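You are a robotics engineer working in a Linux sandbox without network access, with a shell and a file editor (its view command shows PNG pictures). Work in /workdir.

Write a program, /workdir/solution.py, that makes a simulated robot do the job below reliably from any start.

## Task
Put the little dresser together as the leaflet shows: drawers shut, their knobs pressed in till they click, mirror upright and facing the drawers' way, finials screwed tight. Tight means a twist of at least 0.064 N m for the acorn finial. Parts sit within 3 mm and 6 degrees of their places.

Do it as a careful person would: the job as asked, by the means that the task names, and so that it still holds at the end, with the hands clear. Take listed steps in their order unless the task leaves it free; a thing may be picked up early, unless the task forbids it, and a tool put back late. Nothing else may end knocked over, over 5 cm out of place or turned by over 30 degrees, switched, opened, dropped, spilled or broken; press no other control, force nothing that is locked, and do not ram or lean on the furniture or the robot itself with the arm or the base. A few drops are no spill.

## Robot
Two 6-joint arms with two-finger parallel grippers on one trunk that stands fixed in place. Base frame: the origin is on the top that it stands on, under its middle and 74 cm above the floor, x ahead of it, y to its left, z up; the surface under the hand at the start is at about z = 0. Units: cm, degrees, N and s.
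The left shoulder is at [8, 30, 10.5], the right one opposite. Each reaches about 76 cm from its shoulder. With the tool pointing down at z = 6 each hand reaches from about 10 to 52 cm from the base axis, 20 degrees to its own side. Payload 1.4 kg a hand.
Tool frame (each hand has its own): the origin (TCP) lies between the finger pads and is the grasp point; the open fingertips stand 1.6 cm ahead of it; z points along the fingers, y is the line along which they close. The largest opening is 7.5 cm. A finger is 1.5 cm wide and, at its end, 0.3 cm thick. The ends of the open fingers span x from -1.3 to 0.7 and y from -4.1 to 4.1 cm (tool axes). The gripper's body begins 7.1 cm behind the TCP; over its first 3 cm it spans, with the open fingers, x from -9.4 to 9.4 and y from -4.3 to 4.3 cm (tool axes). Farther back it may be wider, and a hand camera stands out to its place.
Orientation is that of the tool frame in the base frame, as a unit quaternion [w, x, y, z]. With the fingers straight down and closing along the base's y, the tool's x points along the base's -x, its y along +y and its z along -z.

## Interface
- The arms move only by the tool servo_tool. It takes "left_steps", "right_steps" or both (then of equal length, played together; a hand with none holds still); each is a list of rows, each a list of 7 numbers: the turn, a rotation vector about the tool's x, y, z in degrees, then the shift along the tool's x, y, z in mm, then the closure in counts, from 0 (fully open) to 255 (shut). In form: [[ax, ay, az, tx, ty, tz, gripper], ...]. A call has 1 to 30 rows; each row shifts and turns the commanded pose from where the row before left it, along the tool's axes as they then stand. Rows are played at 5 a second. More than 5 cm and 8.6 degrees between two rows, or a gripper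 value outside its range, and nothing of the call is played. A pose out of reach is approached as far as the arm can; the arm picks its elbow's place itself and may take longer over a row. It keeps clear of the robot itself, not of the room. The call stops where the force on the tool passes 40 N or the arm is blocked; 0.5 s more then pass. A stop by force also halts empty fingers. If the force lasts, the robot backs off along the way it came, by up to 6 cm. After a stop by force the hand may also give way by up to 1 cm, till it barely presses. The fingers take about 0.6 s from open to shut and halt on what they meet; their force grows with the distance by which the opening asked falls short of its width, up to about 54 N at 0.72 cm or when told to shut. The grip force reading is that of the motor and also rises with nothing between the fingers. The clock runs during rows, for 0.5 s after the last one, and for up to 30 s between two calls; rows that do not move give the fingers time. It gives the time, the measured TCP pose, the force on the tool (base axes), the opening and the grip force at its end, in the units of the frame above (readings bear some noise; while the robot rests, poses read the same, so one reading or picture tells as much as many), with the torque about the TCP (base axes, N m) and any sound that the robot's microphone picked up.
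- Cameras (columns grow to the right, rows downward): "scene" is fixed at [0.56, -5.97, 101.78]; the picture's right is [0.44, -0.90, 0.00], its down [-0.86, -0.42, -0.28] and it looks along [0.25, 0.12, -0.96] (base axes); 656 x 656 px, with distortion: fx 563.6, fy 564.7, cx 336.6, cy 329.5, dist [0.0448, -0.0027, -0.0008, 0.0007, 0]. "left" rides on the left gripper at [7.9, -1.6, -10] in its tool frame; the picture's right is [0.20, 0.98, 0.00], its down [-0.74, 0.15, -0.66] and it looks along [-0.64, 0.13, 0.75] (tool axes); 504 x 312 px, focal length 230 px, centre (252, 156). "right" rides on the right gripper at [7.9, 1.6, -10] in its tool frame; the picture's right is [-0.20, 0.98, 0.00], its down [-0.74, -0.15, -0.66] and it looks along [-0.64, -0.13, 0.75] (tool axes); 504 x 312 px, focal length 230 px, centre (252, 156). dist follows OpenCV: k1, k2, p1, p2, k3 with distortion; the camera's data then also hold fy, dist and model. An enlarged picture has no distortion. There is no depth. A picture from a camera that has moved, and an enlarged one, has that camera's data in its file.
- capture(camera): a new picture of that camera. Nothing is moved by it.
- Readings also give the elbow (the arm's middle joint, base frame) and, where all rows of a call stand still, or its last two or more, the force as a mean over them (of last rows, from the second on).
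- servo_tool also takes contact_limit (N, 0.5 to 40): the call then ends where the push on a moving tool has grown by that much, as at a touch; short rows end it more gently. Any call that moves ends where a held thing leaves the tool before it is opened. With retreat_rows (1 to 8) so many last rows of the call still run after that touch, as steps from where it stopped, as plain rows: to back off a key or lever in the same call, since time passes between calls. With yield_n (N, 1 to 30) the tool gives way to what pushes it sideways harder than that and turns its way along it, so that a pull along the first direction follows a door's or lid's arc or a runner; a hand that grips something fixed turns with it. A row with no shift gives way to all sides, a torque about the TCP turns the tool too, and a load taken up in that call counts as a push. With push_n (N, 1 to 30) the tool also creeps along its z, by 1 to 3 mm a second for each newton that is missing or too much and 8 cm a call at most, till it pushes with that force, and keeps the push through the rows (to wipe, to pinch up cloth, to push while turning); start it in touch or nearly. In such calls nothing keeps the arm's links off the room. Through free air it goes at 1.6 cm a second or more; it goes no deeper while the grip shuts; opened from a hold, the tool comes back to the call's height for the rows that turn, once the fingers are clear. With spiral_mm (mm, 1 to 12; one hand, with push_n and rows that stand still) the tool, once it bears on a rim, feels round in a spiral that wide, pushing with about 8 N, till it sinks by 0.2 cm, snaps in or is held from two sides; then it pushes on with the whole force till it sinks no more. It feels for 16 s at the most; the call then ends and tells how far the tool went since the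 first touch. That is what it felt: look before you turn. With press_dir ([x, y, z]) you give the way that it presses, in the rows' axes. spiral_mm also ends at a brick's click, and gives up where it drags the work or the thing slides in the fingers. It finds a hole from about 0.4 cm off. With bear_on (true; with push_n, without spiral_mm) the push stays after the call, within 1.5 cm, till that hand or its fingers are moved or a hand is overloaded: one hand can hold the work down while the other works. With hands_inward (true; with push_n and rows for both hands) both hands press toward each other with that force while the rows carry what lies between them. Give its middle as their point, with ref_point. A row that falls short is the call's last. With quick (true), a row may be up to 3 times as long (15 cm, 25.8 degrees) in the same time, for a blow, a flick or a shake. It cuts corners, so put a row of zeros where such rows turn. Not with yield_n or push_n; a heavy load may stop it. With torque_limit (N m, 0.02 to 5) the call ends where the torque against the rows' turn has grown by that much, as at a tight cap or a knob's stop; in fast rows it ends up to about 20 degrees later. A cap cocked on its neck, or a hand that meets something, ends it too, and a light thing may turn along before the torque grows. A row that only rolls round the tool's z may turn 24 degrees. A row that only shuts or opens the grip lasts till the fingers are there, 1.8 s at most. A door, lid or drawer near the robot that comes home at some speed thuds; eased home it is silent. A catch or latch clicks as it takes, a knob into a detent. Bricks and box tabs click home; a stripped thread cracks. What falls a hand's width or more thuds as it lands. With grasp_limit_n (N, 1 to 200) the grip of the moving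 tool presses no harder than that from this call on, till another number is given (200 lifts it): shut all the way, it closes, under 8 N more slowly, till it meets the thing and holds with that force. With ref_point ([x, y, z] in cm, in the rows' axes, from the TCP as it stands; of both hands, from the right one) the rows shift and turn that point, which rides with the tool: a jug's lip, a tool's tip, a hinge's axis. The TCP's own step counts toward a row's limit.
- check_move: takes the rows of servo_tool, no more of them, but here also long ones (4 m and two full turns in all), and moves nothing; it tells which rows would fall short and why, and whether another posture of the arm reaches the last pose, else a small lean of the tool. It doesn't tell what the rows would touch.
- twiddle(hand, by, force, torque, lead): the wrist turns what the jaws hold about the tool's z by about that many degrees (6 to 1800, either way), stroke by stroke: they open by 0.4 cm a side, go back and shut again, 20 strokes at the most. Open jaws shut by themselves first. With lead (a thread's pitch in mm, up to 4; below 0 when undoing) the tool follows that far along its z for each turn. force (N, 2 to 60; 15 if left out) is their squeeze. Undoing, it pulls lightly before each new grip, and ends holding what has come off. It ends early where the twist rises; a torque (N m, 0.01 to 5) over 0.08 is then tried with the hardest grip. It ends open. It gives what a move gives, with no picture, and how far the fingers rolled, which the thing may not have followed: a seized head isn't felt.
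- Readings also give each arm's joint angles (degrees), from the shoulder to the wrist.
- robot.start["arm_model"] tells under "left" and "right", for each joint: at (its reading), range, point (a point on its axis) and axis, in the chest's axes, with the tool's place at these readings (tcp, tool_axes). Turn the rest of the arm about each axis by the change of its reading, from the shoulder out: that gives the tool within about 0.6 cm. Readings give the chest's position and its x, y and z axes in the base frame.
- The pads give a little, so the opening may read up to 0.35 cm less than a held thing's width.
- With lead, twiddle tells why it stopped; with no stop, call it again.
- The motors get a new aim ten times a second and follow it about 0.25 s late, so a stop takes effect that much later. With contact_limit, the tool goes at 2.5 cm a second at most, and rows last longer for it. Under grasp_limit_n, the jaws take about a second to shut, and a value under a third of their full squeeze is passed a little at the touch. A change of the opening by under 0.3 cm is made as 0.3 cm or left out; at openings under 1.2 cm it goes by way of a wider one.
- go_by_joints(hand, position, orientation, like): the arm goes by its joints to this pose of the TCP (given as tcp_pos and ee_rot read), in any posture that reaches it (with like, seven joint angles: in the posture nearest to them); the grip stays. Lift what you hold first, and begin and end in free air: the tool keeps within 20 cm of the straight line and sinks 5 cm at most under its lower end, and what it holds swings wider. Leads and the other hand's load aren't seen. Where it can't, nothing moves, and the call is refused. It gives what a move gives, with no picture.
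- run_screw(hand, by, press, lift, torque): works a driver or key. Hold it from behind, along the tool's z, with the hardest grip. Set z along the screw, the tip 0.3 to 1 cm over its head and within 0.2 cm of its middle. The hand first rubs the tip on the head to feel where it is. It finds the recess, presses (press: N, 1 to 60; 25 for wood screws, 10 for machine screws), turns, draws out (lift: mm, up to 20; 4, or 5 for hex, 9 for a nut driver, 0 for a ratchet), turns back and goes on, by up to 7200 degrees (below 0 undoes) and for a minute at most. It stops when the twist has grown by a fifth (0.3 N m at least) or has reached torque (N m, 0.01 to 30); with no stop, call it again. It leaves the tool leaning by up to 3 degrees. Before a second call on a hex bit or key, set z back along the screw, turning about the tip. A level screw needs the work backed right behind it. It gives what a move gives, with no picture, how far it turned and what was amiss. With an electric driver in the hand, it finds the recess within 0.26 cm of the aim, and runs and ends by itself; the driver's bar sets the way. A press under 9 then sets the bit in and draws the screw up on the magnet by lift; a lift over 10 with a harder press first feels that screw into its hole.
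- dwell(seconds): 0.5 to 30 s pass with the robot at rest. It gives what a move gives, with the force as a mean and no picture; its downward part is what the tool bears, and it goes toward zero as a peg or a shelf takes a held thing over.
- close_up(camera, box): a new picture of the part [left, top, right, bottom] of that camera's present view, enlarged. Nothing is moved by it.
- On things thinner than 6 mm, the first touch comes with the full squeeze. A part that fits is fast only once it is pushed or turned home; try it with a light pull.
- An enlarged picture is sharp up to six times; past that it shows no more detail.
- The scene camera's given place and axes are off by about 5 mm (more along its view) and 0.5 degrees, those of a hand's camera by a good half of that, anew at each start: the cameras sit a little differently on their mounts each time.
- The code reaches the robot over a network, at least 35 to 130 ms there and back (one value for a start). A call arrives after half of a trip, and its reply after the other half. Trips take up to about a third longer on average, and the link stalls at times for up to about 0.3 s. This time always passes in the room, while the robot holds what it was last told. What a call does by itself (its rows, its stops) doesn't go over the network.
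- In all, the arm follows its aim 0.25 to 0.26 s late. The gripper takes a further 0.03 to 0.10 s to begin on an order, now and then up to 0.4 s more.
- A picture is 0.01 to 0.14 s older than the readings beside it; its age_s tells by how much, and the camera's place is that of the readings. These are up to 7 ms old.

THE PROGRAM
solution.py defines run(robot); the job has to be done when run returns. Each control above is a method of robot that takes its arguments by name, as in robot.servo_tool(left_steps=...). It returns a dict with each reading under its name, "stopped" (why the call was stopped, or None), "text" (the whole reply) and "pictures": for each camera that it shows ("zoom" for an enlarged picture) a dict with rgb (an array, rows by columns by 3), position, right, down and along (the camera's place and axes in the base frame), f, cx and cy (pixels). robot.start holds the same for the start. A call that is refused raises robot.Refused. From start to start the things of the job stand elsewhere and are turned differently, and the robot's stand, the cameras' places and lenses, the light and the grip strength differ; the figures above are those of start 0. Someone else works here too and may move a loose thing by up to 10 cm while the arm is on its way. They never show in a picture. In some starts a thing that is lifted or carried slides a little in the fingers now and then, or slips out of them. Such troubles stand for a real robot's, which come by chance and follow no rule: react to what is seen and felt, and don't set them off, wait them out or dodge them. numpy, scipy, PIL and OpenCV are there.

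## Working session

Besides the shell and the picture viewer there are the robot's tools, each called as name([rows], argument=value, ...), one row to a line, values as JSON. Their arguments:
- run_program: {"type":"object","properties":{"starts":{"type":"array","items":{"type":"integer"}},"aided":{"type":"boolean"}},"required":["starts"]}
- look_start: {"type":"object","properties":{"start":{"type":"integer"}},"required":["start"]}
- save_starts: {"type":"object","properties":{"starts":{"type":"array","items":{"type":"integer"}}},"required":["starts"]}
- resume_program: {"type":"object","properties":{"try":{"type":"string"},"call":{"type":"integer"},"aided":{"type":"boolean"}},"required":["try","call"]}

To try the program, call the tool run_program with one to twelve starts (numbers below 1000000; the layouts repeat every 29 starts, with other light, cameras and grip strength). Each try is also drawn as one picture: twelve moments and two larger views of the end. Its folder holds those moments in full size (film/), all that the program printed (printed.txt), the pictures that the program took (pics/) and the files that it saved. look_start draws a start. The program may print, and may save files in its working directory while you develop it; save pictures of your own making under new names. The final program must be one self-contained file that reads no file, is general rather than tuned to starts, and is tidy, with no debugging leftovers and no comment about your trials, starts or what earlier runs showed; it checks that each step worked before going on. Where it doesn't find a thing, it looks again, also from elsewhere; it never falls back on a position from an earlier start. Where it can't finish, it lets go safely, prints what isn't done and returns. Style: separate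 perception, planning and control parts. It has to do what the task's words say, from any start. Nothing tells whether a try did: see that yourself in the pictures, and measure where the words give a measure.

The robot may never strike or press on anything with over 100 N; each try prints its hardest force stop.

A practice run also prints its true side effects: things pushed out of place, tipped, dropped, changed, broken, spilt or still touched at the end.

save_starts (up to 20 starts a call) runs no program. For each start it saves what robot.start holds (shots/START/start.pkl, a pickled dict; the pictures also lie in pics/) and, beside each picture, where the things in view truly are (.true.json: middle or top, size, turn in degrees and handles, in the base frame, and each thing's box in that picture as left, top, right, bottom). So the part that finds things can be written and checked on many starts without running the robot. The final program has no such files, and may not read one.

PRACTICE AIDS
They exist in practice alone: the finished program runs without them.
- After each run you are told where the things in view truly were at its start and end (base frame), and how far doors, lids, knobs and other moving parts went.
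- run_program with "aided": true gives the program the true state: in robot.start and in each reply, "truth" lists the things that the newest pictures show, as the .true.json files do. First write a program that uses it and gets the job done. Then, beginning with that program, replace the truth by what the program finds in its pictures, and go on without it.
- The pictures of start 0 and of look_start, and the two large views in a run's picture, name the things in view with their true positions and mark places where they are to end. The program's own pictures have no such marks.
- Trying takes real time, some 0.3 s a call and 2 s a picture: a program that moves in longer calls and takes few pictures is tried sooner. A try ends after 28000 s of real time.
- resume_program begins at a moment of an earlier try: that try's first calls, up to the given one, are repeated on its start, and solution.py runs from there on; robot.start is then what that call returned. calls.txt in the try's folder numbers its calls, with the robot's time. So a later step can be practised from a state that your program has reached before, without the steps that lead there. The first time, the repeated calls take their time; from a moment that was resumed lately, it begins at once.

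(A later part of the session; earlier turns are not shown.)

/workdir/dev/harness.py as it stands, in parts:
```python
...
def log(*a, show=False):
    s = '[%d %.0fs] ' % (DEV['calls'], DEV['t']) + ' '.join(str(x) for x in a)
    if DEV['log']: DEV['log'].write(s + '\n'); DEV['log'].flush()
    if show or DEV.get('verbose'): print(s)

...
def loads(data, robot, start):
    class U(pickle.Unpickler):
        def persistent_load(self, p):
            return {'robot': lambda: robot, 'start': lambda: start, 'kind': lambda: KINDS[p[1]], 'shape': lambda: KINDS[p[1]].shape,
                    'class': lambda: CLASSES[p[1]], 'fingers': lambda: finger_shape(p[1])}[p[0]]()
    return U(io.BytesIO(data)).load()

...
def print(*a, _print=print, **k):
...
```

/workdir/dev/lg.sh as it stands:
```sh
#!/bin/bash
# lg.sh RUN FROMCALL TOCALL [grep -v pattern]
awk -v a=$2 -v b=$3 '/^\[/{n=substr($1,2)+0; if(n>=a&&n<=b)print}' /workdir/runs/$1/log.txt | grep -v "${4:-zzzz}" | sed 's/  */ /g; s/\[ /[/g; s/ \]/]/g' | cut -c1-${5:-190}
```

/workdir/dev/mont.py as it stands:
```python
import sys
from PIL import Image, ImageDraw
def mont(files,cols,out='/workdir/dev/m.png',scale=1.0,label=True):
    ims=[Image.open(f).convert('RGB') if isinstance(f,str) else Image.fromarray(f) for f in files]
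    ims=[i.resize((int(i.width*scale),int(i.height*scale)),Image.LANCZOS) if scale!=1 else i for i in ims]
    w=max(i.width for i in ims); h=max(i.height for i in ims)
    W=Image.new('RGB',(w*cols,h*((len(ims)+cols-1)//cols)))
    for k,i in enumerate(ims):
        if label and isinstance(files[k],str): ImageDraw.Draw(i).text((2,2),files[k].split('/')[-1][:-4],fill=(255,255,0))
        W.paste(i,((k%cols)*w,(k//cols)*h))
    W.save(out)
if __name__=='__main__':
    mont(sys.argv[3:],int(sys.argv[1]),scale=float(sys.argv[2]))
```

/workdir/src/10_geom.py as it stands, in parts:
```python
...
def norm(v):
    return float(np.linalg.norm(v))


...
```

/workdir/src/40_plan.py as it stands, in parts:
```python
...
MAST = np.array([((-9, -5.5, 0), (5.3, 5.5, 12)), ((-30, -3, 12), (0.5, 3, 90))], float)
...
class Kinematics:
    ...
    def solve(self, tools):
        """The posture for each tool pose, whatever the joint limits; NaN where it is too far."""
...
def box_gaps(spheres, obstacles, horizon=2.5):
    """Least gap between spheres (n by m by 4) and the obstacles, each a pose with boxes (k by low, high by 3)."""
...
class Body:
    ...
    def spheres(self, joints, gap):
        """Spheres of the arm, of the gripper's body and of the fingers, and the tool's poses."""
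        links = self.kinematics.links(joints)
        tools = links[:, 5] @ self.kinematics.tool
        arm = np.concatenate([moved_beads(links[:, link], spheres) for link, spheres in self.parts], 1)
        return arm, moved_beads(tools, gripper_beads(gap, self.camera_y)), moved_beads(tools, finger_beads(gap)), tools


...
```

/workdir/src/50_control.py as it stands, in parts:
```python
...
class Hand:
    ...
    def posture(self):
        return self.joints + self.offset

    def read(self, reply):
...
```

View /workdir/dev/m.png

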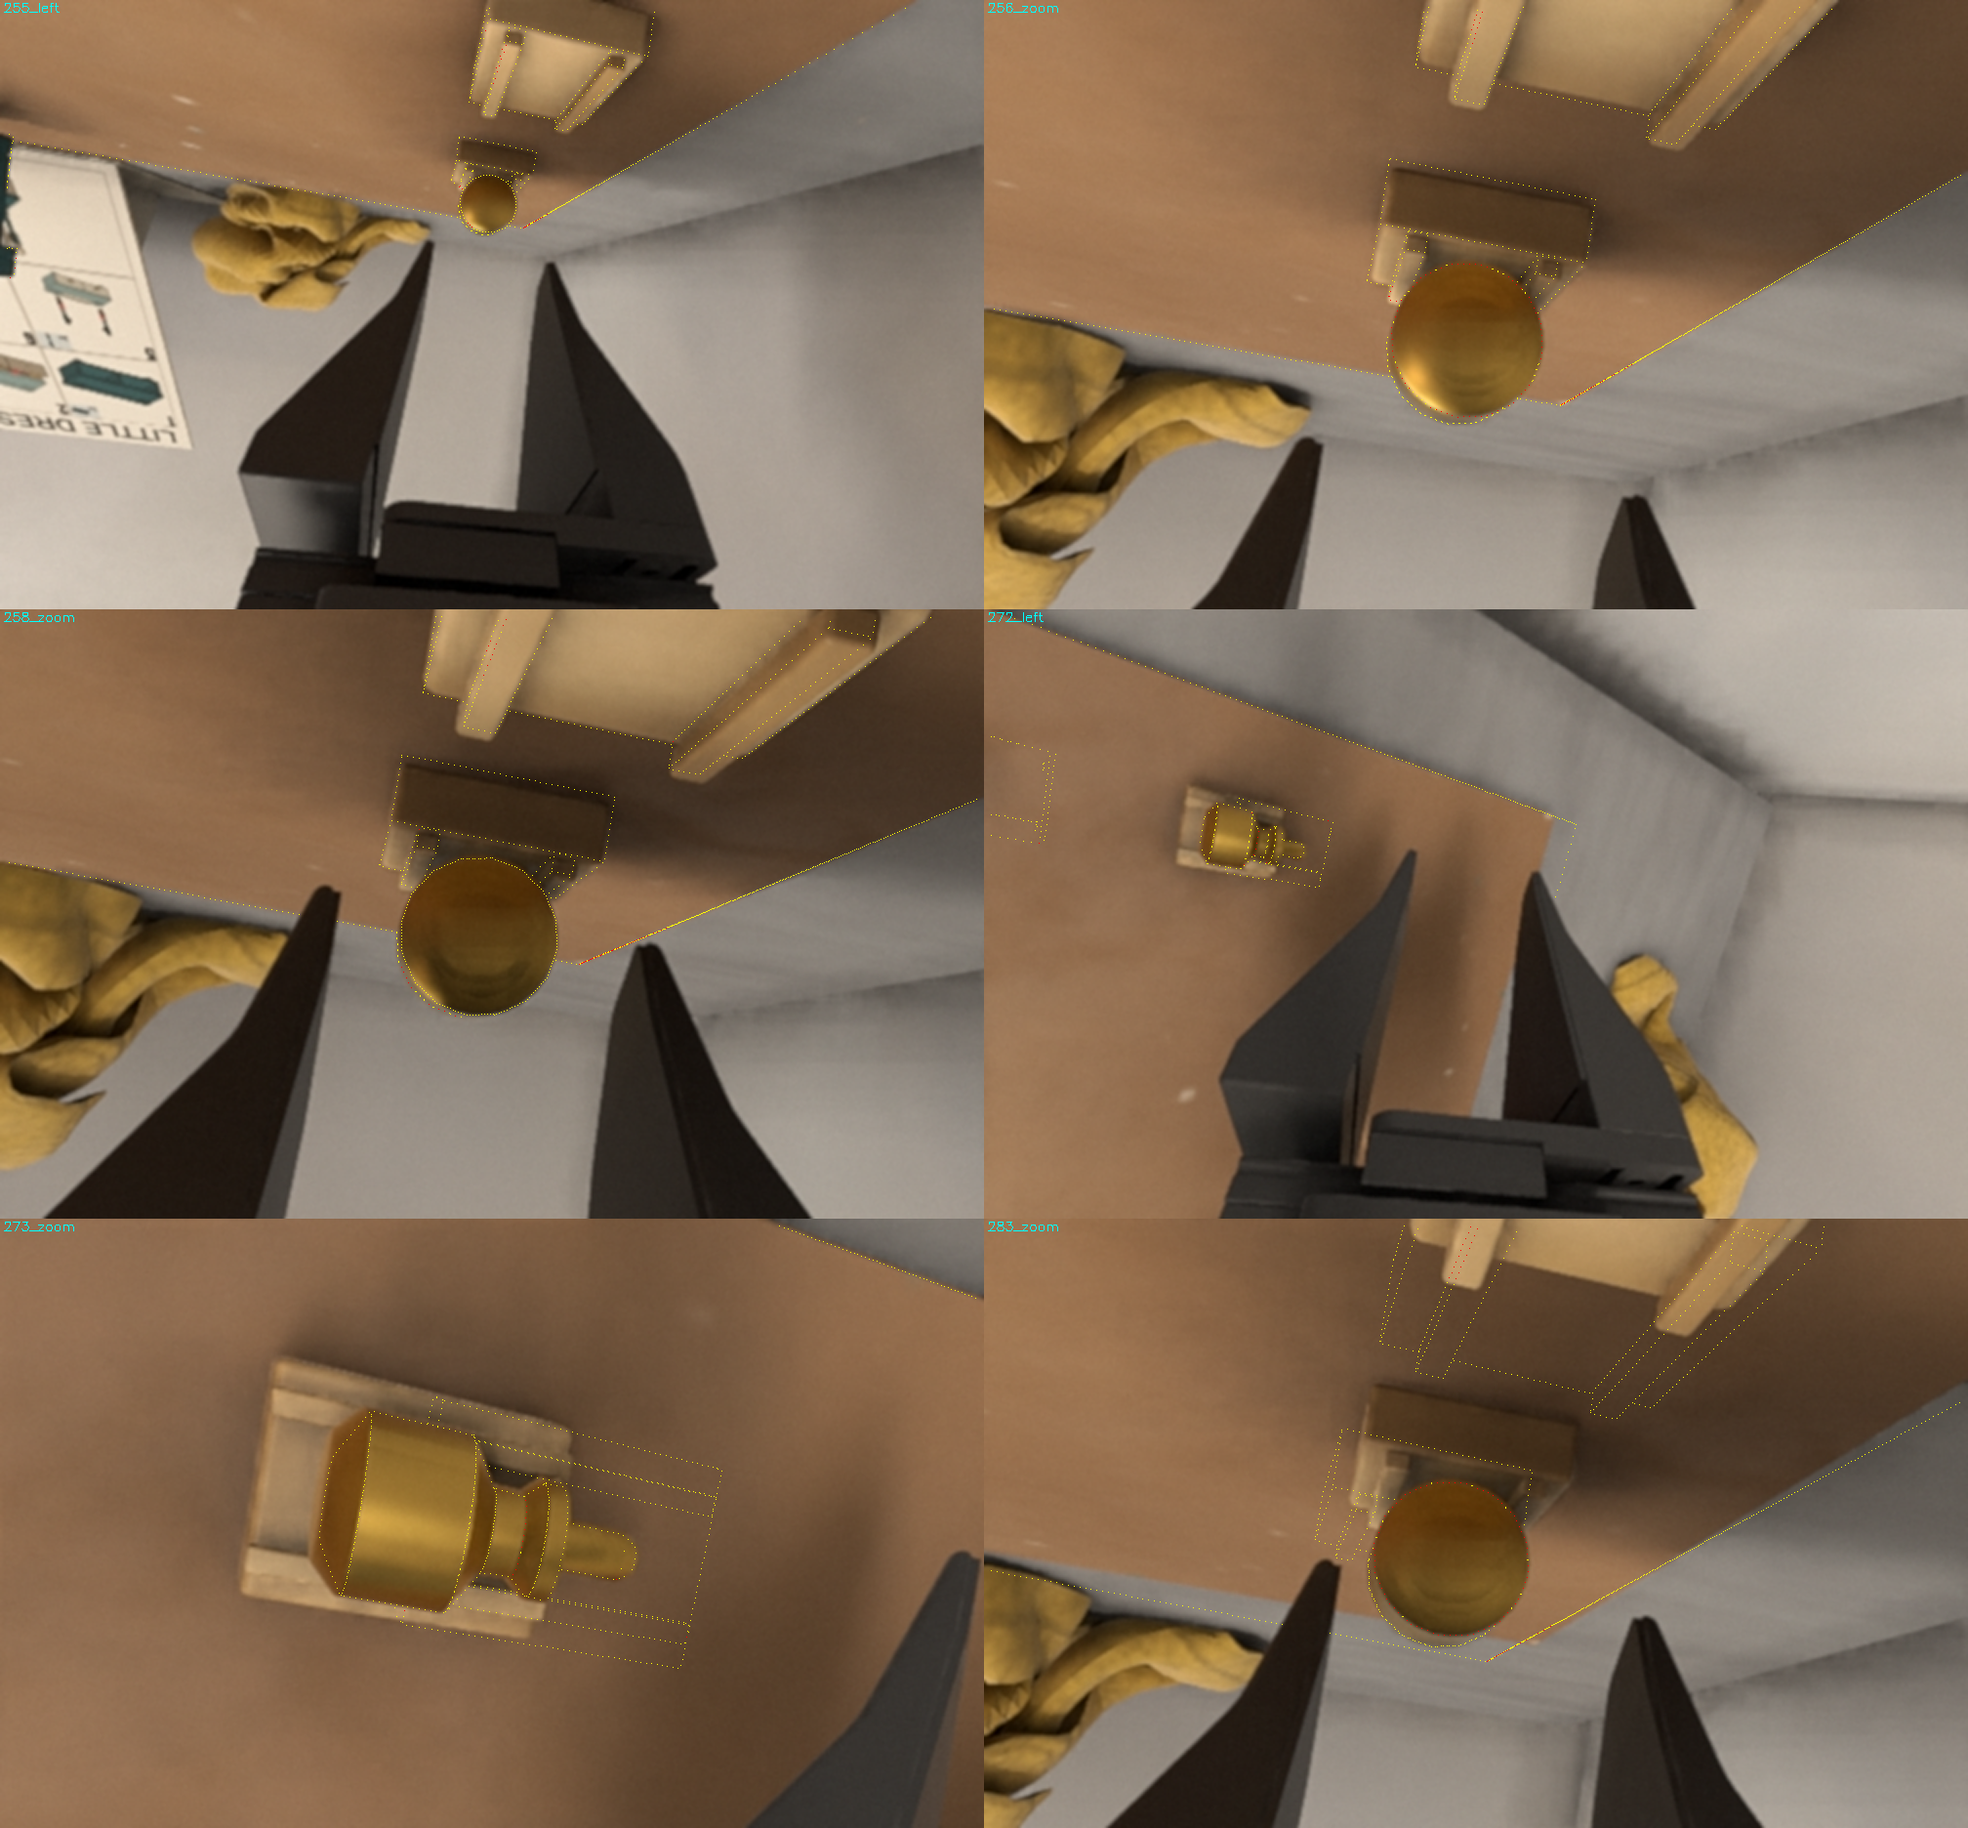

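```bash
cd /workdir; dev/lg.sh 046_start0 862 876 'review' 250; echo; dev/lg.sh 046_start9 240 278 'review\|measure' 250; echo; dev/lg.sh 046_start16 872 903 'review\|measure' 250; echo; dev/lg.sh 046_start17 38 47 'review\|measure' 250; cat dev/lib.py; ls dev
```

```text
[862 1523s] measure 1 finial ev 0.90/45 mv 0.02/0.5 hands 0.00/0.0 0.12/0.2 cpu 0.1
[863 1523s] orient finial 0.86 [15.52 -25.92 1.8] [-0.37 -0.93 0.] was [-0.38 -0.92 0.04]
[863 1523s] measure 2 finial ev 0.85/186 mv 0.16/3.1 hands 0.00/0.0 0.03/0.0 cpu 0.1
[863 1523s] take finial right z [-0.08 0.43 -0.9] x [-0.45 -0.82 -0.36] depth 1.25 score 5.53
[864 1526s] gap right 3.8 None -> 3.9 0.1
[864 1526s] near limit right [-8.9 -52.8 23.4 -1.7 30.2 69.]
[866 1537s] travel right to [15.63 -26.83 9.64] q [-1. -31. 43. -7. 26. 67.] left [0.75 -1.97 0.07 0.09 0.04 -0.42] cpu 0.1
[870 1537s] measure 4 hands 0.00/0.0 0.08/0.3 cpu 0.2
[872 1537s] measure 2 finial ev 0.88/193 mv 0.20/2.5 hands 0.00/0.0 0.05/0.1 cpu 0.1
[873 1540s] glide right want [-2.23 -1.99 3.85 -2.45 2.13 3.31] left [-0.17 1.1 -0.03 0.08 -0.18 -0.08] err [-0.06 -0.07 -0.14]
[874 1540s] measure 1 finial ev 0.85/143 mv 0.04/0.2 hands 0.00/0.0 0.04/0.2 cpu 0.1
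[875 1542s] REPLY ["right hand out of reach, approached as far as the arm can: row 6 (row 6: the arm would meet the robot's body; short by 0.7 cm and 0.0 degrees)"] None ['truth']
[875 1542s] AIM ANEW right [-0.23 1.49 5.24 -7.07 0. 0.01] -> [0. 0. 0.27 -0.35 0. 0.]
[875 1542s] TROUBLE finial 2: a move was cut short: the arm would meet the robot's body < put_finial fetch pick_up take settle glide follow play
[875 1542s] near limit left [-51.4 10.4 -21.9 -2.4 58.9 71.3]

[240 409s] REPLY ["left hand out of reach, approached as far as the arm can: row 17 (row 17: the arm would meet the robot's body; short by 0.4 cm and 0.0 degrees)"] None ['truth']
[240 409s] AIM ANEW left [-1.05 -2.21 0.73 2.65 0.52 0.27] -> [-0.11 -0.64 0.56 1.34 0. 0.]
[241 414s] travel right to [27.72 -29.98 19.71] q [0. -28. 22. -24. 0. 0.] left [0.3 0.12 0.6 0.11 -0.46 -0.15] cpu 0.0
[242 416s] REPLY ["left hand out of reach, approached as far as the arm can: row 6 (row 6: the arm would meet the robot's body; short by 0.4 cm and 0.0 degrees)"] None ['truth']
[242 416s] AIM ANEW left [-1.26 -2.65 0.66 2.93 1.4 0.39] -> [-0.33 -1.07 0.5 1.63 0.68 0.]
[243 418s] travel left to [25.62 37.23 7.29] q [24. -62. 71. -60. -12. -29.] left [-0.36 -2.01 0.56 2.28 0.89 -0.08] cpu 1.7
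[250 422s] glide left want [0.7 -0.34 3.77 -1.48 -0.93 -2.1] left [-0.13 -0.39 0.38 0.2 0.46 -0.59] err [-0.17 0.06 -0.2]
[252 423s] REPLY ["left hand out of reach, approached as far as the arm can: row 1 (row 1: the arm would meet the robot's body; short by 0.8 cm and 2.0 degrees)"] None ['truth']
[252 423s] AIM ANEW left [-0.5 0.89 4.22 -4.53 1.3 0.] -> [0. 0. 0.16 -0.07 0. 0.]
[252 423s] TROUBLE knob 2: a move was cut short: the arm would meet the robot's body < put_knob fetch pick_up take settle glide follow play
[258 425s] take knob left z [0.77 0.11 -0.63] x [-0.64 0.25 -0.73] depth 1.42 score 7.28
[259 428s] gap left 3.4 None -> 3.42 0.1
[260 430s] REPLY ["left hand out of reach, approached as far as the arm can: row 7 (row 7: the arm would meet the robot's body; short by 0.5 cm and 0.0 degrees)"] None ['truth']
[260 430s] AIM ANEW left [-0.74 -2.09 0.07 1.91 0.52 0.43] -> [0. -0.22 0. 0.41 0. 0.]
[261 432s] travel left to [25.25 37.28 7.14] q [25. -59. 70. -60. -13. -30.] left [-0.46 0.19 0.07 0.46 0.35 0.39] cpu 0.3
[268 434s] REPLY ["left hand out of reach, approached as far as the arm can: row 1 (row 1: the arm would meet the robot's body; short by 0.6 cm and 1.0 degrees)"] None ['truth']
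[268 434s] AIM ANEW left [-0.67 0.09 3.7 -3.39 0.79 0.93] -> [0. -0.11 0. 0. 0. 0.]
[268 434s] TROUBLE knob 2: a move was cut short: the arm would meet the robot's body < put_knob fetch pick_up take glide follow play
[274 437s] take knob left z [0.77 0.11 -0.63] x [-0.64 0.24 -0.73] depth 1.42 score 7.26
[275 439s] gap left 3.4 None -> 3.42 0.0
[276 441s] REPLY ["left hand out of reach, approached as far as the arm can: row 5 (row 5: the arm would meet the robot's body; short by 0.4 cm and 0.0 degrees)"] None ['truth']
[276 441s] AIM ANEW left [-1.47 -3.91 0.07 2.2 1.5 1.55] -> [0. -0.4 0. 0. 0. 0.24]
[277 442s] REPLY ["left hand out of reach, approached as far as the arm can: row 1 (row 1: the arm would meet the robot's body; short by 0.5 cm and 0.0 degrees)"] None ['truth']
[277 442s] AIM ANEW left [-1.59 -3.93 0. 2.21 1.5 1.55] -> [0. -0.4 0. 0. 0. 0.24]
[277 442s] TROUBLE knob 2: the left arm found no free way < put_knob fetch pick_up take travel

[872 1534s] TRUE mirror [([36.2, 5.3, 18.6], 10)]
[872 1534s] find finial True 0.86 [24.68 -33.46 1.39] cpu 0.2
[873 1537s] travel right to [25.67 -34.19 7.51] q [-34. 14. 22. -12. 17. -33.] left [-0.5 -0.07 -0.38 -0.31 -0.45 0.22] cpu 0.0
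[875 1537s] orient finial 0.86 [24.7 -33.48 1.43] [-0.66 0.51 -0.55] was [-0.66 0.51 -0.55]
[875 1537s] take finial right z [0.44 -0.34 -0.83] x [0.65 -0.51 0.56] depth 1.25 score 5.84
[876 1540s] gap right 3.8 None -> 3.91 0.1
[878 1552s] REPLY ["right hand out of reach, approached as far as the arm can: row 21 (row 21: the arm would meet the robot's body; short by 0.3 cm and 1.0 degrees)"] None ['truth']
[879 1552s] AIM ANEW right [2.04 0.63 0. 2.04 -1.1 -2.05] -> [-0.08 0. 0.06 0. 0. 0.]
[880 1553s] REPLY ["right hand out of reach, approached as far as the arm can: row 1 (row 1: the arm would meet the robot's body; short by 0.4 cm and 2.0 degrees)"] None ['truth']
[881 1554s] AIM ANEW right [2.14 0.44 0.9 1.94 -1.11 -2.06] -> [0. 0. 0.08 0. 0. 0.]
[881 1554s] TROUBLE finial 2: the right arm found no free way < put_finial fetch pick_up take travel
[888 1561s] travel right to [25.03 -32.06 7.54] q [20. 7. 30. -15. -20. 40.] left [-0.13 -0.24 0.38 -0.13 -0.24 0.16] cpu 0.0
[890 1561s] orient finial 0.88 [24.7 -33.48 1.43] [-0.66 0.51 -0.55] was [-0.65 0.51 -0.56]
[890 1561s] take finial right z [0.44 -0.34 -0.83] x [0.66 -0.51 0.55] depth 1.25 score 5.85
[891 1564s] gap right 3.8 None -> 3.91 0.0
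[891 1564s] near limit right [27.3 -50.2 71.6 -37.9 -31.9 116.8]
[892 1569s] travel right to [23.99 -33.32 5.52] q [33. -47. 70. -36. -31. 113.] left [2.25 -0.43 -0.41 1.12 -0.33 -1.78] cpu 0.1
[899 1572s] glide right want [2.14 1.38 3.1 -3.85 -0.14 -1.82] left [0.89 -0.12 0.17 0.24 -0.05 -1.] err [-0.11 0.14 -0.08]
[901 1574s] REPLY ["right hand out of reach, approached as far as the arm can: row 3 (row 3: the arm would meet the robot's body; short by 0.5 cm and 0.0 degrees)"] None ['truth']
[902 1574s] AIM ANEW right [1.1 0.92 3.02 -3.83 0. -0.87] -> [-0.5 0. 0.02 0. 0. 0.]
[902 1574s] TROUBLE finial 2: a move was cut short: the arm would meet the robot's body < put_finial fetch pick_up take settle glide follow play

[38 92s] glide right want [0.31 -0.29 -0.03 -0.01 -0.23 0.01] left [-0.21 0.19 -0.11 0.18 0.1 0.] err [0.04 -0.07 -0.05]
[39 94s] gap right 0 30 -> 2.25 26.0
[40 96s] glide right want [-0. -1.82 -2.35 4.17 0. 0.] left [-0.11 0.02 -0.69 0.27 -0.07 0.07] err [0.29 0.12 0.33]
[41 98s] glide right want [-0.11 -1.66 -3.56 4.82 -0.07 0.07] left [0.22 -0.25 -0.33 -0.01 -0.05 0.02] err [0.1 0.19 0.3]
[43 108s] travel right to [17.53 -34.28 4.93] q [-56. -33. 58. -16. 39. 104.] left [-0.39 -0.25 -0.09 0.69 0.58 0.5] cpu 0.5
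[46 109s] REPLY ["right hand out of reach, approached as far as the arm can: row 2 (row 2: the arm would meet the robot's body; short by 0.5 cm and 0.0 degrees)"] None ['truth']
[46 109s] AIM ANEW right [-2.51 1.63 2.95 -2.68 0.67 2.38] -> [-0.65 0.28 0.09 0. 0.13 0.53]
[46 109s] TROUBLE chest: a move was cut short: the arm would meet the robot's body < set_chest clear move set_down settle glide follow play
import sys,pickle,json,time,os,glob
sys.path.insert(0,'/workdir/dev')
for _f in sorted(glob.glob('/workdir/src/*.py')): exec(compile(open(_f).read(),_f,'exec'))
OFFLINE=True
exec(compile(open('/workdir/dev/harness.py').read(),'/workdir/dev/harness.py','exec'))
from mont import mont
np.set_printoptions(precision=2,suppress=True,linewidth=200)
def campose(p):
    R=Rotation.from_matrix(np.c_[p['right'],p['down'],p['along']]).as_matrix(); return pose(p['position'],R)
def draw(view,nodes,scene,up=1,im=None):
    im=cv2.resize(view.rgb,None,fx=up,fy=up,interpolation=cv2.INTER_CUBIC) if im is None else im
    for n in nodes:
        o=Outline(view,n,scene,spacing=6/up,most=3000)
        if len(o.points)==0: continue
        for u in o.in_picture()[0]:
            x,y=np.round((u+0.5)*up-0.5).astype(int); im[y,x]=(255,255,0) if im[y,x].mean()<150 else (255,0,0)
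    return im
MAKE={'little teal chest':'chest','little drawer':'drawer','scalloped rail':'rail','mirror post':'post','arched mirror':'mirror','brass drawer knob':'knob','acorn finial':'finial','dresser project board':'board'}
def truepose(t):
    k=MAKE[t['name']]; c=np.array(t['centre'],float); F=flat(*c,t['yaw'])
    if k=='board': return F@shift(z=-1.4)
    if k=='chest': return F@shift(z=-4.3)
    if k=='drawer': return F@turn(EX,-1.8)@shift(y=-4.3)
    if k=='rail': return F@shift(z=-1.75)
    if k=='post': return F@shift(-0.5,0,-7.75)
    if k=='mirror': return F@shift(z=-7.2)
    if k=='knob': return F@turn(EX,-90)@shift(z=0.7)
    if k=='finial': return F@turn(EX,t['tilt'])@shift(z=-1.7)
def things(start):
    out=[]
    for c in ('scene','left','right'):
        for t in json.load(open(f'/workdir/shots/{start}/pics/000_{c}.true.json'))['things']:
            if t['name'] in MAKE and not any(t['centre']==o['centre'] and t['name']==o['name'] for o in out): out.append(t)
    return out
def why(room,q):
    arm,gr,fi,tools=room.body.spheres(np.atleast_2d(q),room.gap)
    for nm,s in (('arm',arm[:,4:]),('gripper',gr),('fingers',fi)):
        g=[round(float(box_gaps(s,[o])[0]),1) for o in room.obstacles]; print(nm,g,'other',bead_gaps(s,room.others).round(1),'self',bead_gaps(s,arm[:,:10]).round(1))
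from PIL import Image
def load_measure(run,call):
    run=run if '/' in run else '/workdir/runs/'+run
    job,views,subjects=loads(open(f'{run}/m{call:04d}.pkl','rb').read(),None,None); DEV['job']=job
    for v in views:
        m=dict(v.meta); m['rgb']=np.array(Image.open(f"{run}/pics/{m['file']}.png" if m['file'].startswith('000') else f"{run}/p{m['file']}.png").convert('RGB')); size=v.size
        View.__init__(v,m,v.camera,v.screens); v.meta=m
    return job,views,subjects
D.json
ba.py
ba2.py
base.py
build.py
e.py
e1.py
e2.py
e3.py
e_.py
ed.py
harness.py
j0.pkl
j16.pkl
kin.py
lg.sh
lib.py
m.png
m2.png
mk.sh
mkstate.py
mock.py
models0.py
mont.py
ov.py
rep.py
showbrace.py
skip.py
src_old
t1.py
t10.py
t11.py
t12.py
t13.py
t14.py
t15.py
t16.py
t17.py
t18.py
t19.py
t2.py
t20.py
t21.py
t22.py
t23.py
t24.py
t25.py
t26.py
t27.py
t28.py
t29.py
t3.py
t30.py
t31.py
t4.py
t5.py
t6.py
t7.py
t8.py
t9.py
tr.py
x.py
x1.py
x2.py
x3.py
x4.py
y1.py
y2.py
y3.py
```

```bash
cd /workdir; head -c 600 runs/046_start9/calls.txt; echo; sed -n 250,256p runs/046_start9/calls.txt | cut -c1-300; ls runs/046_start9 | grep -v "^m0\|^p[0-9]" ; grep -l "robot's body" runs/*/log.txt | head -30; cat > dev/t32.py <<'EOF'
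from lib import *
import re
rows=[]
for run in sorted(glob.glob('/workdir/runs/04[56]_*')):
    lines=open(run+'/log.txt').read().split('\n')
    hits=[(int(l[1:].split()[0]), 'left' if 'left hand' in l else 'right') for l in lines if "REPLY" in l and "robot's body" in l]
    prev=0; last={}
    for f in sorted(glob.glob(run+'/m[0-9]*.pkl')):
        call=int(f[-8:-4])
        try: job,_,_=loads(open(f,'rb').read(),None,None)
        except Exception as e: continue
        for h in job.link.hands:
            q=h.kinematics.solve(h.command)
            if h.side in last and np.abs(last[h.side]-q).max()<0.05: continue
            last[h.side]=q
            hit=any(prev<c<=call and s==h.side for c,s in hits)
            rows.append((run.split('/')[-1],call,h.side,hit,q,h.joints.copy(),h.posture.copy(),h.gap))
        prev=call
pickle.dump(rows,open('selfrows.pkl','wb')); print(len(rows))
EOF
cd dev; time python3 t32.py
```

```text
1 16.4 s servo_tool
2 18.5 s servo_tool
3 18.6 s capture
4 19.1 s close_up
5 27.0 s servo_tool
6 30.0 s servo_tool
7 30.1 s capture
8 30.4 s close_up
9 38.1 s servo_tool
10 41.0 s servo_tool
11 41.1 s capture
12 41.5 s close_up
13 45.5 s servo_tool
14 50.8 s servo_tool
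15 50.9 s capture
16 51.1 s capture
17 51.2 s close_up
18 51.4 s close_up
19 52.3 s capture
20 52.5 s close_up
21 54.5 s servo_tool
22 54.6 s close_up
23 57.0 s servo_tool
24 58.8 s servo_tool
25 60.5 s servo_tool
26 62.1 s servo_tool
27 68.3 s servo_tool
28 68.4 s capture
29 68.6 s close_up
30 70.6 s servo_tool
31 72.4 s servo_
250 421.7 s servo_tool
251 421.8 s close_up
252 422.8 s servo_tool
253 424.1 s servo_tool
254 425.1 s servo_tool
255 425.3 s capture
256 425.5 s capture
calls.txt
film
film.png
log.txt
pics
printed.txt
solution.py
state_chest_8.pkl
state_drawer1_68.pkl
state_drawer2_126.pkl
state_knob1_185.pkl
state_knob2_237.pkl
state_survey_0.pkl
truth.txt
runs/018_start0/log.txt
runs/045_start8/log.txt
runs/046_start0/log.txt
runs/046_start12/log.txt
runs/046_start16/log.txt
runs/046_start17/log.txt
runs/046_start7/log.txt
runs/046_start8/log.txt
runs/046_start9/log.txt
2436
real	0m14.520s
user	0m7.161s
sys	0m1.016s
```

```bash
cd /workdir/dev; cat > t33.py <<'EOF'
from lib import *
rows=pickle.load(open('selfrows.pkl','rb'))
job,_,_=loads(open('/workdir/runs/046_start9/state_knob2_237.pkl','rb').read(),None,None)[:3]
H={h.side:h for h in job.link.hands}
out=[]
for run,call,side,hit,q,j,p,gap in rows:
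    if not np.isfinite(q).all(): continue
    h=H[side]; arm,gr,fi,tools=h.body.spheres(q[None],gap); arm,gr,fi=arm[0],gr[0],fi[0]
    def nearest(a,b):
        d=np.linalg.norm(a[:,None,:3]-b[None,:,:3],axis=2)-a[:,None,3]-b[None,:,3]; i,k=np.unravel_index(d.argmin(),d.shape); return d.min(),i,k
    g1=nearest(gr,arm[:10]); g2=nearest(fi,arm[:10]); g3=nearest(arm[18:],arm[:10]); g4=box_gaps(np.vstack([arm[4:],gr])[None],[(np.eye(4),MAST)],6)[0]
    if hit or min(g1[0],g2[0],g3[0])<2.2: out.append((min(g1[0],g2[0],g3[0]),'%s %d %s %s q %s grip %.1f(%d,%d) fing %.1f(%d,%d) wrist %.1f(%d,%d) mast %.1f'%(run[2:],call,side[0],'HIT' if hit else '',q.round(0),*g1,*g2,*g3,g4)))
for _,s in sorted(out): print(' '.join(s.split()))
print(h.kinematics.points, h.kinematics.limits)
EOF
python3 t33.py | cut -c1-150 | head -90
```

```text
6_start16 916 r HIT q [ 37. -51. 73. -36. -32. 107.] grip -0.0(26,2) fing 3.3(77,2) wrist 1.0(2,2) mast 6.0
6_start16 949 r q [ 36. -47. 75. -40. -31. 108.] grip 0.0(26,2) fing 3.5(77,0) wrist 0.7(2,2) mast 6.0
6_start16 900 r q [ 36. -46. 74. -39. -34. 107.] grip 0.1(26,2) fing 3.8(77,0) wrist 0.9(2,2) mast 6.0
6_start16 936 r HIT q [ 35. -47. 75. -41. -32. 109.] grip 0.2(26,2) fing 3.9(77,0) wrist 0.8(2,2) mast 6.0
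6_start16 929 r q [ 35. -46. 74. -40. -31. 110.] grip 0.2(26,2) fing 3.7(77,0) wrist 0.9(2,3) mast 6.0
6_start16 908 r HIT q [ 38. -46. 74. -40. -33. 106.] grip 0.2(26,2) fing 3.9(77,0) wrist 0.9(2,2) mast 6.0
6_start17 45 r q [-54. -31. 58. -18. 40. 96.] grip 0.3(20,3) fing 1.8(72,3) wrist 5.8(2,4) mast 6.0
6_start12 9 r HIT q [-22. -3. 44. -11. 15. -25.] grip 2.1(0,2) fing 0.3(36,3) wrist 10.1(2,5) mast 6.0
5_start12 8 r q [-22. -3. 44. -10. 15. -25.] grip 2.2(0,2) fing 0.3(36,3) wrist 10.2(2,5) mast 6.0
6_start9 265 l HIT q [ 20. -62. 71. -58. -8. -33.] grip 0.3(33,3) fing 8.0(66,2) wrist 4.4(2,2) mast 6.0
6_start17 52 r HIT q [-54. -32. 58. -18. 40. 95.] grip 0.4(20,3) fing 1.9(72,3) wrist 6.0(2,4) mast 6.0
6_start14 63 r q [-48. -13. 47. -8. 16. -38.] grip 1.7(0,3) fing 0.4(56,3) wrist 9.2(2,5) mast 6.0
6_start9 247 l HIT q [ 20. -62. 72. -59. -9. -32.] grip 0.5(33,3) fing 8.3(66,2) wrist 4.4(2,2) mast 6.0
6_start0 902 r HIT q [ -6. -27. 53. -18. 27. 69.] grip 0.5(20,3) fing 0.7(72,3) wrist 7.7(2,4) mast 6.0
6_start9 274 l HIT q [ 20. -61. 71. -58. -9. -34.] grip 0.5(33,3) fing 8.3(66,2) wrist 4.7(2,2) mast 6.0
6_start0 881 r HIT q [ -5. -28. 53. -17. 27. 68.] grip 0.5(20,3) fing 0.7(72,3) wrist 7.8(2,4) mast 6.0
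6_start0 923 r HIT q [ -6. -28. 53. -18. 27. 69.] grip 0.6(20,3) fing 0.7(72,3) wrist 7.8(2,4) mast 6.0
6_start16 896 r q [ 35. -48. 69. -33. -34. 108.] grip 0.6(24,2) fing 2.6(77,2) wrist 2.5(2,2) mast 6.0
6_start16 945 r q [ 35. -48. 69. -33. -34. 108.] grip 0.6(24,2) fing 2.6(77,2) wrist 2.4(2,2) mast 6.0
5_start14 39 r q [-34. -21. 56. -22. 15. -56.] grip 0.6(0,3) fing 1.7(66,3) wrist 7.1(2,4) mast 6.0
6_start16 925 r q [ 35. -48. 69. -33. -34. 108.] grip 0.6(24,2) fing 2.6(77,2) wrist 2.6(2,2) mast 6.0
6_start0 163 l q [ 26. -51. 68. -63. -21. -20.] grip 0.7(33,3) fing 9.6(66,2) wrist 6.4(2,2) mast 6.0
6_start0 944 r HIT q [ -6. -28. 51. -16. 27. 69.] grip 0.8(20,3) fing 0.8(72,3) wrist 8.2(2,4) mast 6.0
5_start12 238 l q [ 11. -15. 43. -32. -0. -11.] grip 0.8(33,4) fing 9.4(66,2) wrist 13.1(2,5) mast 6.0
5_start0 209 l q [ 26. -51. 69. -63. -20. -21.] grip 0.8(33,3) fing 9.7(66,2) wrist 6.3(2,2) mast 6.0
6_start0 157 l q [ 25. -52. 68. -63. -20. -20.] grip 0.9(33,3) fing 9.9(66,2) wrist 6.6(2,3) mast 6.0
6_start17 317 l q [ 0. -16. 43. -32. 1. -1.] grip 0.9(33,4) fing 9.7(66,2) wrist 13.0(2,4) mast 6.0
6_start12 246 l q [ 11. -14. 43. -32. -0. -11.] grip 0.9(33,4) fing 9.5(66,2) wrist 13.2(2,5) mast 6.0
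6_start10 190 l q [ 11. -45. 66. -66. -8. -8.] grip 0.9(33,2) fing 11.7(66,2) wrist 7.8(2,2) mast 6.0
6_start10 569 r q [ 41. -34. 55. -15. -43. -105.] grip 0.9(0,2) fing 1.7(66,2) wrist 6.6(2,4) mast 6.0
5_start0 203 l q [ 26. -51. 68. -64. -20. -20.] grip 1.0(33,3) fing 10.0(66,2) wrist 6.6(2,2) mast 6.0
6_start0 262 l q [ 26. -51. 69. -64. -20. -21.] grip 1.0(33,3) fing 9.8(66,2) wrist 6.3(2,2) mast 6.0
6_start9 283 l HIT q [ 21. -57. 71. -60. -9. -34.] grip 1.0(33,3) fing 8.8(66,2) wrist 5.0(2,2) mast 6.0
6_start8 704 r q [ 75. 6. 40. -19. -6. 19.] grip 1.0(33,5) fing 6.0(4,0) wrist 12.6(2,5) mast 3.0
6_start9 292 l HIT q [ 21. -57. 71. -61. -9. -34.] grip 1.1(33,3) fing 8.9(66,2) wrist 5.1(2,2) mast 6.0
6_start10 573 r q [ 38. -32. 58. -20. -45. -100.] grip 1.1(0,2) fing 2.2(66,2) wrist 6.0(2,4) mast 6.0
5_start8 19 r q [71. -6. 29. -3. 29. 24.] grip 1.1(33,6) fing 7.0(0,3) wrist 13.7(2,6) mast 3.0
5_start8 3 r q [ 81. 7. 35. -8. -10. 17.] grip 1.1(33,6) fing 3.2(4,2) wrist 12.6(2,6) mast 2.0
6_start14 661 r q [21. 10. 31. -9. -4. 3.] grip 1.1(33,6) fing 6.4(4,2) wrist 13.8(2,6) mast 6.0
6_start14 71 r q [-48. -12. 46. -9. 17. -39.] grip 2.3(0,3) fing 1.2(56,3) wrist 9.6(2,5) mast 6.0
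6_start12 242 l q [ 11. -13. 39. -25. 2. -11.] grip 1.2(33,4) fing 9.0(66,2) wrist 13.6(2,5) mast 6.0
6_start12 504 r q [-36. -32. 56. -24. 33. -26.] grip 1.2(0,3) fing 2.1(66,3) wrist 7.3(2,4) mast 6.0
6_start8 700 r q [ 74. 5. 37. -15. -5. 18.] grip 1.2(33,5) fing 6.0(31,2) wrist 13.0(2,5) mast 3.0
6_start0 958 r q [ -6. -28. 48. -11. 28. 69.] grip 1.7(20,3) fing 1.2(61,3) wrist 9.1(2,4) mast 6.0
6_start17 313 l q [ -0. -16. 39. -26. 4. -0.] grip 1.3(33,4) fing 9.6(56,2) wrist 13.5(2,5) mast 6.0
5_start0 261 l q [ 14. -7. 40. -25. 0. -17.] grip 1.3(33,4) fing 8.4(66,2) wrist 13.3(2,5) mast 6.0
6_start10 276 l q [ 13. -49. 71. -68. -11. -8.] grip 1.3(33,2) fing 10.9(66,2) wrist 5.9(2,2) mast 6.0
6_start14 672 r q [ 53. -18. 54. -18. -11. 80.] grip 1.3(21,2) fing 1.4(74,2) wrist 7.5(2,4) mast 6.0
6_start16 887 r HIT q [ 33. -49. 69. -36. -32. 110.] grip 1.3(24,2) fing 3.2(77,2) wrist 2.8(2,3) mast 6.0
6_start0 916 r q [ -6. -28. 48. -12. 28. 69.] grip 1.8(20,3) fing 1.3(61,3) wrist 9.2(2,4) mast 6.0
5_start14 50 r q [-40. -20. 48. -13. 12. -49.] grip 1.8(0,3) fing 1.3(56,3) wrist 9.3(2,4) mast 6.0
6_start0 937 r q [ -6. -28. 48. -12. 28. 69.] grip 1.8(20,3) fing 1.3(61,3) wrist 9.2(2,4) mast 6.0
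6_start0 874 r q [ -6. -31. 48. -12. 28. 69.] grip 1.7(33,2) fing 1.3(61,3) wrist 9.1(2,4) mast 6.0
6_start0 895 r q [ -6. -27. 48. -12. 28. 70.] grip 1.7(20,3) fing 1.3(72,3) wrist 9.1(2,4) mast 6.0
5_start12 234 l q [ 11. -13. 39. -28. 1. -10.] grip 1.4(33,4) fing 9.8(66,2) wrist 13.8(2,5) mast 6.0
5_start8 48 r q [ 83. -16. 48. -16. -11. 45.] grip 1.9(20,2) fing 1.5(72,2) wrist 9.5(2,4) mast 4.0
6_start0 912 r q [ -4. -30. 43. -7. 27. 66.] grip 3.0(20,3) fing 1.5(51,3) wrist 10.0(2,5) mast 6.0
6_start0 954 r q [ -4. -30. 43. -7. 27. 66.] grip 3.0(20,3) fing 1.5(51,3) wrist 10.0(2,5) mast 6.0
6_start16 663 r q [ 7. 4. 37. -8. 4. -10.] grip 1.6(33,6) fing 3.3(0,3) wrist 12.1(2,5) mast 6.0
6_start0 933 r q [ -4. -30. 43. -7. 27. 66.] grip 3.0(20,3) fing 1.6(51,3) wrist 10.0(2,5) mast 6.0
6_start12 188 l q [ 16. -43. 62. -66. -12. -9.] grip 1.6(33,2) fing 12.7(66,2) wrist 9.5(2,2) mast 6.0
6_start17 253 l q [ -0. -45. 64. -66. 1. 2.] grip 1.6(33,2) fing 12.9(72,3) wrist 9.0(2,2) mast 6.0
6_start0 891 r q [ -3. -30. 44. -7. 27. 66.] grip 2.8(33,2) fing 1.6(51,3) wrist 10.0(2,5) mast 6.0
5_start0 257 l q [ 13. -3. 35. -18. 1. -15.] grip 1.6(33,5) fing 8.3(36,2) wrist 14.0(2,6) mast 6.0
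6_start12 268 l q [ 17. -41. 63. -65. -12. -11.] grip 1.6(33,2) fing 12.5(66,2) wrist 9.3(2,2) mast 6.0
6_start9 258 l HIT q [ 21. -61. 75. -62. -10. -34.] grip 1.7(33,3) fing 8.7(66,2) wrist 3.6(2,2) mast 6.0
6_start3 2 r q [-56. -16. 57. -29. 40. -15.] grip 1.7(0,3) fing 2.7(66,3) wrist 7.5(2,2) mast 6.0
6_start17 342 l q [ 1. -46. 64. -67. -0. 2.] grip 1.7(33,2) fing 13.0(72,3) wrist 8.8(2,2) mast 6.0
6_start0 165 l q [ 27. -48. 72. -68. -22. -21.] grip 1.7(33,1) fing 10.1(66,2) wrist 5.5(2,3) mast 6.0
6_start8 912 r q [ 4. -32. 59. -56. -11. -18.] grip 1.8(33,3) fing 11.0(66,2) wrist 10.0(2,2) mast 6.0
6_start0 234 l q [ 14. -4. 35. -19. 1. -17.] grip 1.8(33,5) fing 8.4(46,2) wrist 14.0(2,5) mast 6.0
5_start12 186 l q [ 17. -43. 62. -66. -12. -9.] grip 1.8(33,2) fing 12.8(66,2) wrist 9.6(2,2) mast 6.0
6_start0 870 r q [ -2. -27. 44. -9. 24. 64.] grip 2.9(20,3) fing 1.8(51,3) wrist 10.1(2,5) mast 6.0
6_start0 238 l q [ 14. -6. 38. -24. 1. -17.] grip 1.8(33,4) fing 8.9(66,2) wrist 13.7(2,5) mast 6.0
6_start14 275 l q [ 30. -44. 62. -62. -21. -23.] grip 1.8(33,3) fing 11.6(66,2) wrist 9.5(2,2) mast 6.0
6_start8 692 r q [57. 13. 29. -7. 0. -2.] grip 1.8(33,6) fing 6.3(0,2) wrist 14.0(2,6) mast 6.0
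5_start14 269 l q [ 22. -15. 44. -33. -1. -24.] grip 1.8(33,3) fing 9.2(66,2) wrist 13.1(2,4) mast 6.0
6_start16 33 r q [-1. 12. 36. -8. 11. 32.] grip 1.8(33,5) fing 2.9(4,3) wrist 12.4(2,6) mast 6.0
6_start8 919 r q [ 4. -32. 58. -56. -12. -18.] grip 1.8(33,3) fing 11.0(66,2) wrist 10.1(2,2) mast 6.0
6_start5 370 l q [ 2. -39. 49. -50. 1. -2.] grip 1.8(33,2) fing 13.5(66,2) wrist 13.2(2,4) mast 6.0
6_start14 336 l q [ 22. -17. 43. -32. -1. -24.] grip 1.9(33,3) fing 9.1(66,2) wrist 13.0(2,4) mast 6.0
6_start5 355 l q [ 2. -40. 64. -67. 2. -2.] grip 1.9(33,2) fing 13.2(66,2) wrist 8.9(2,2) mast 6.0
6_start16 61 l q [ 3. -9. 42. -10. 20. -42.] grip 3.0(0,3) fing 1.9(56,3) wrist 10.8(2,5) mast 6.0
6_start12 542 r q [ 8. -29. 63. -36. 36. -29.] grip 1.9(0,3) fing 3.5(66,3) wrist 5.3(2,2) mast 6.0
5_start0 211 l q [ 26. -48. 72. -69. -21. -22.] grip 1.9(33,1) fing 10.2(66,2) wrist 5.4(2,2) mast 6.0
6_start8 957 r q [-16. -26. 55. -50. 27. 36.] grip 1.9(33,2) fing 10.3(72,3) wrist 11.1(2,2) mast 6.0
5_start14 215 l q [ 30. -44. 62. -63. -21. -23.] grip 1.9(33,3) fing 11.7(66,2) wrist 9.4(2,2) mast 6.0
6_start14 668 r q [ 51. -22. 50. -14. -8. 83.] grip 2.3(21,2) fing 1.9(74,2) wrist 8.6(2,4) mast 6.0
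5_start8 64 r q [-25. 3. 34. -2. 14. -22.] grip 4.8(0,4) fing 1.9(0,3) wrist 12.2(2,6) mast 6.0
6_start9 251 l q [ 21. -62. 76. -63. -11. -34.] grip 2.0(33,3) fing 8.7(66,2) wrist 3.2(2,2) mast 6.0
```

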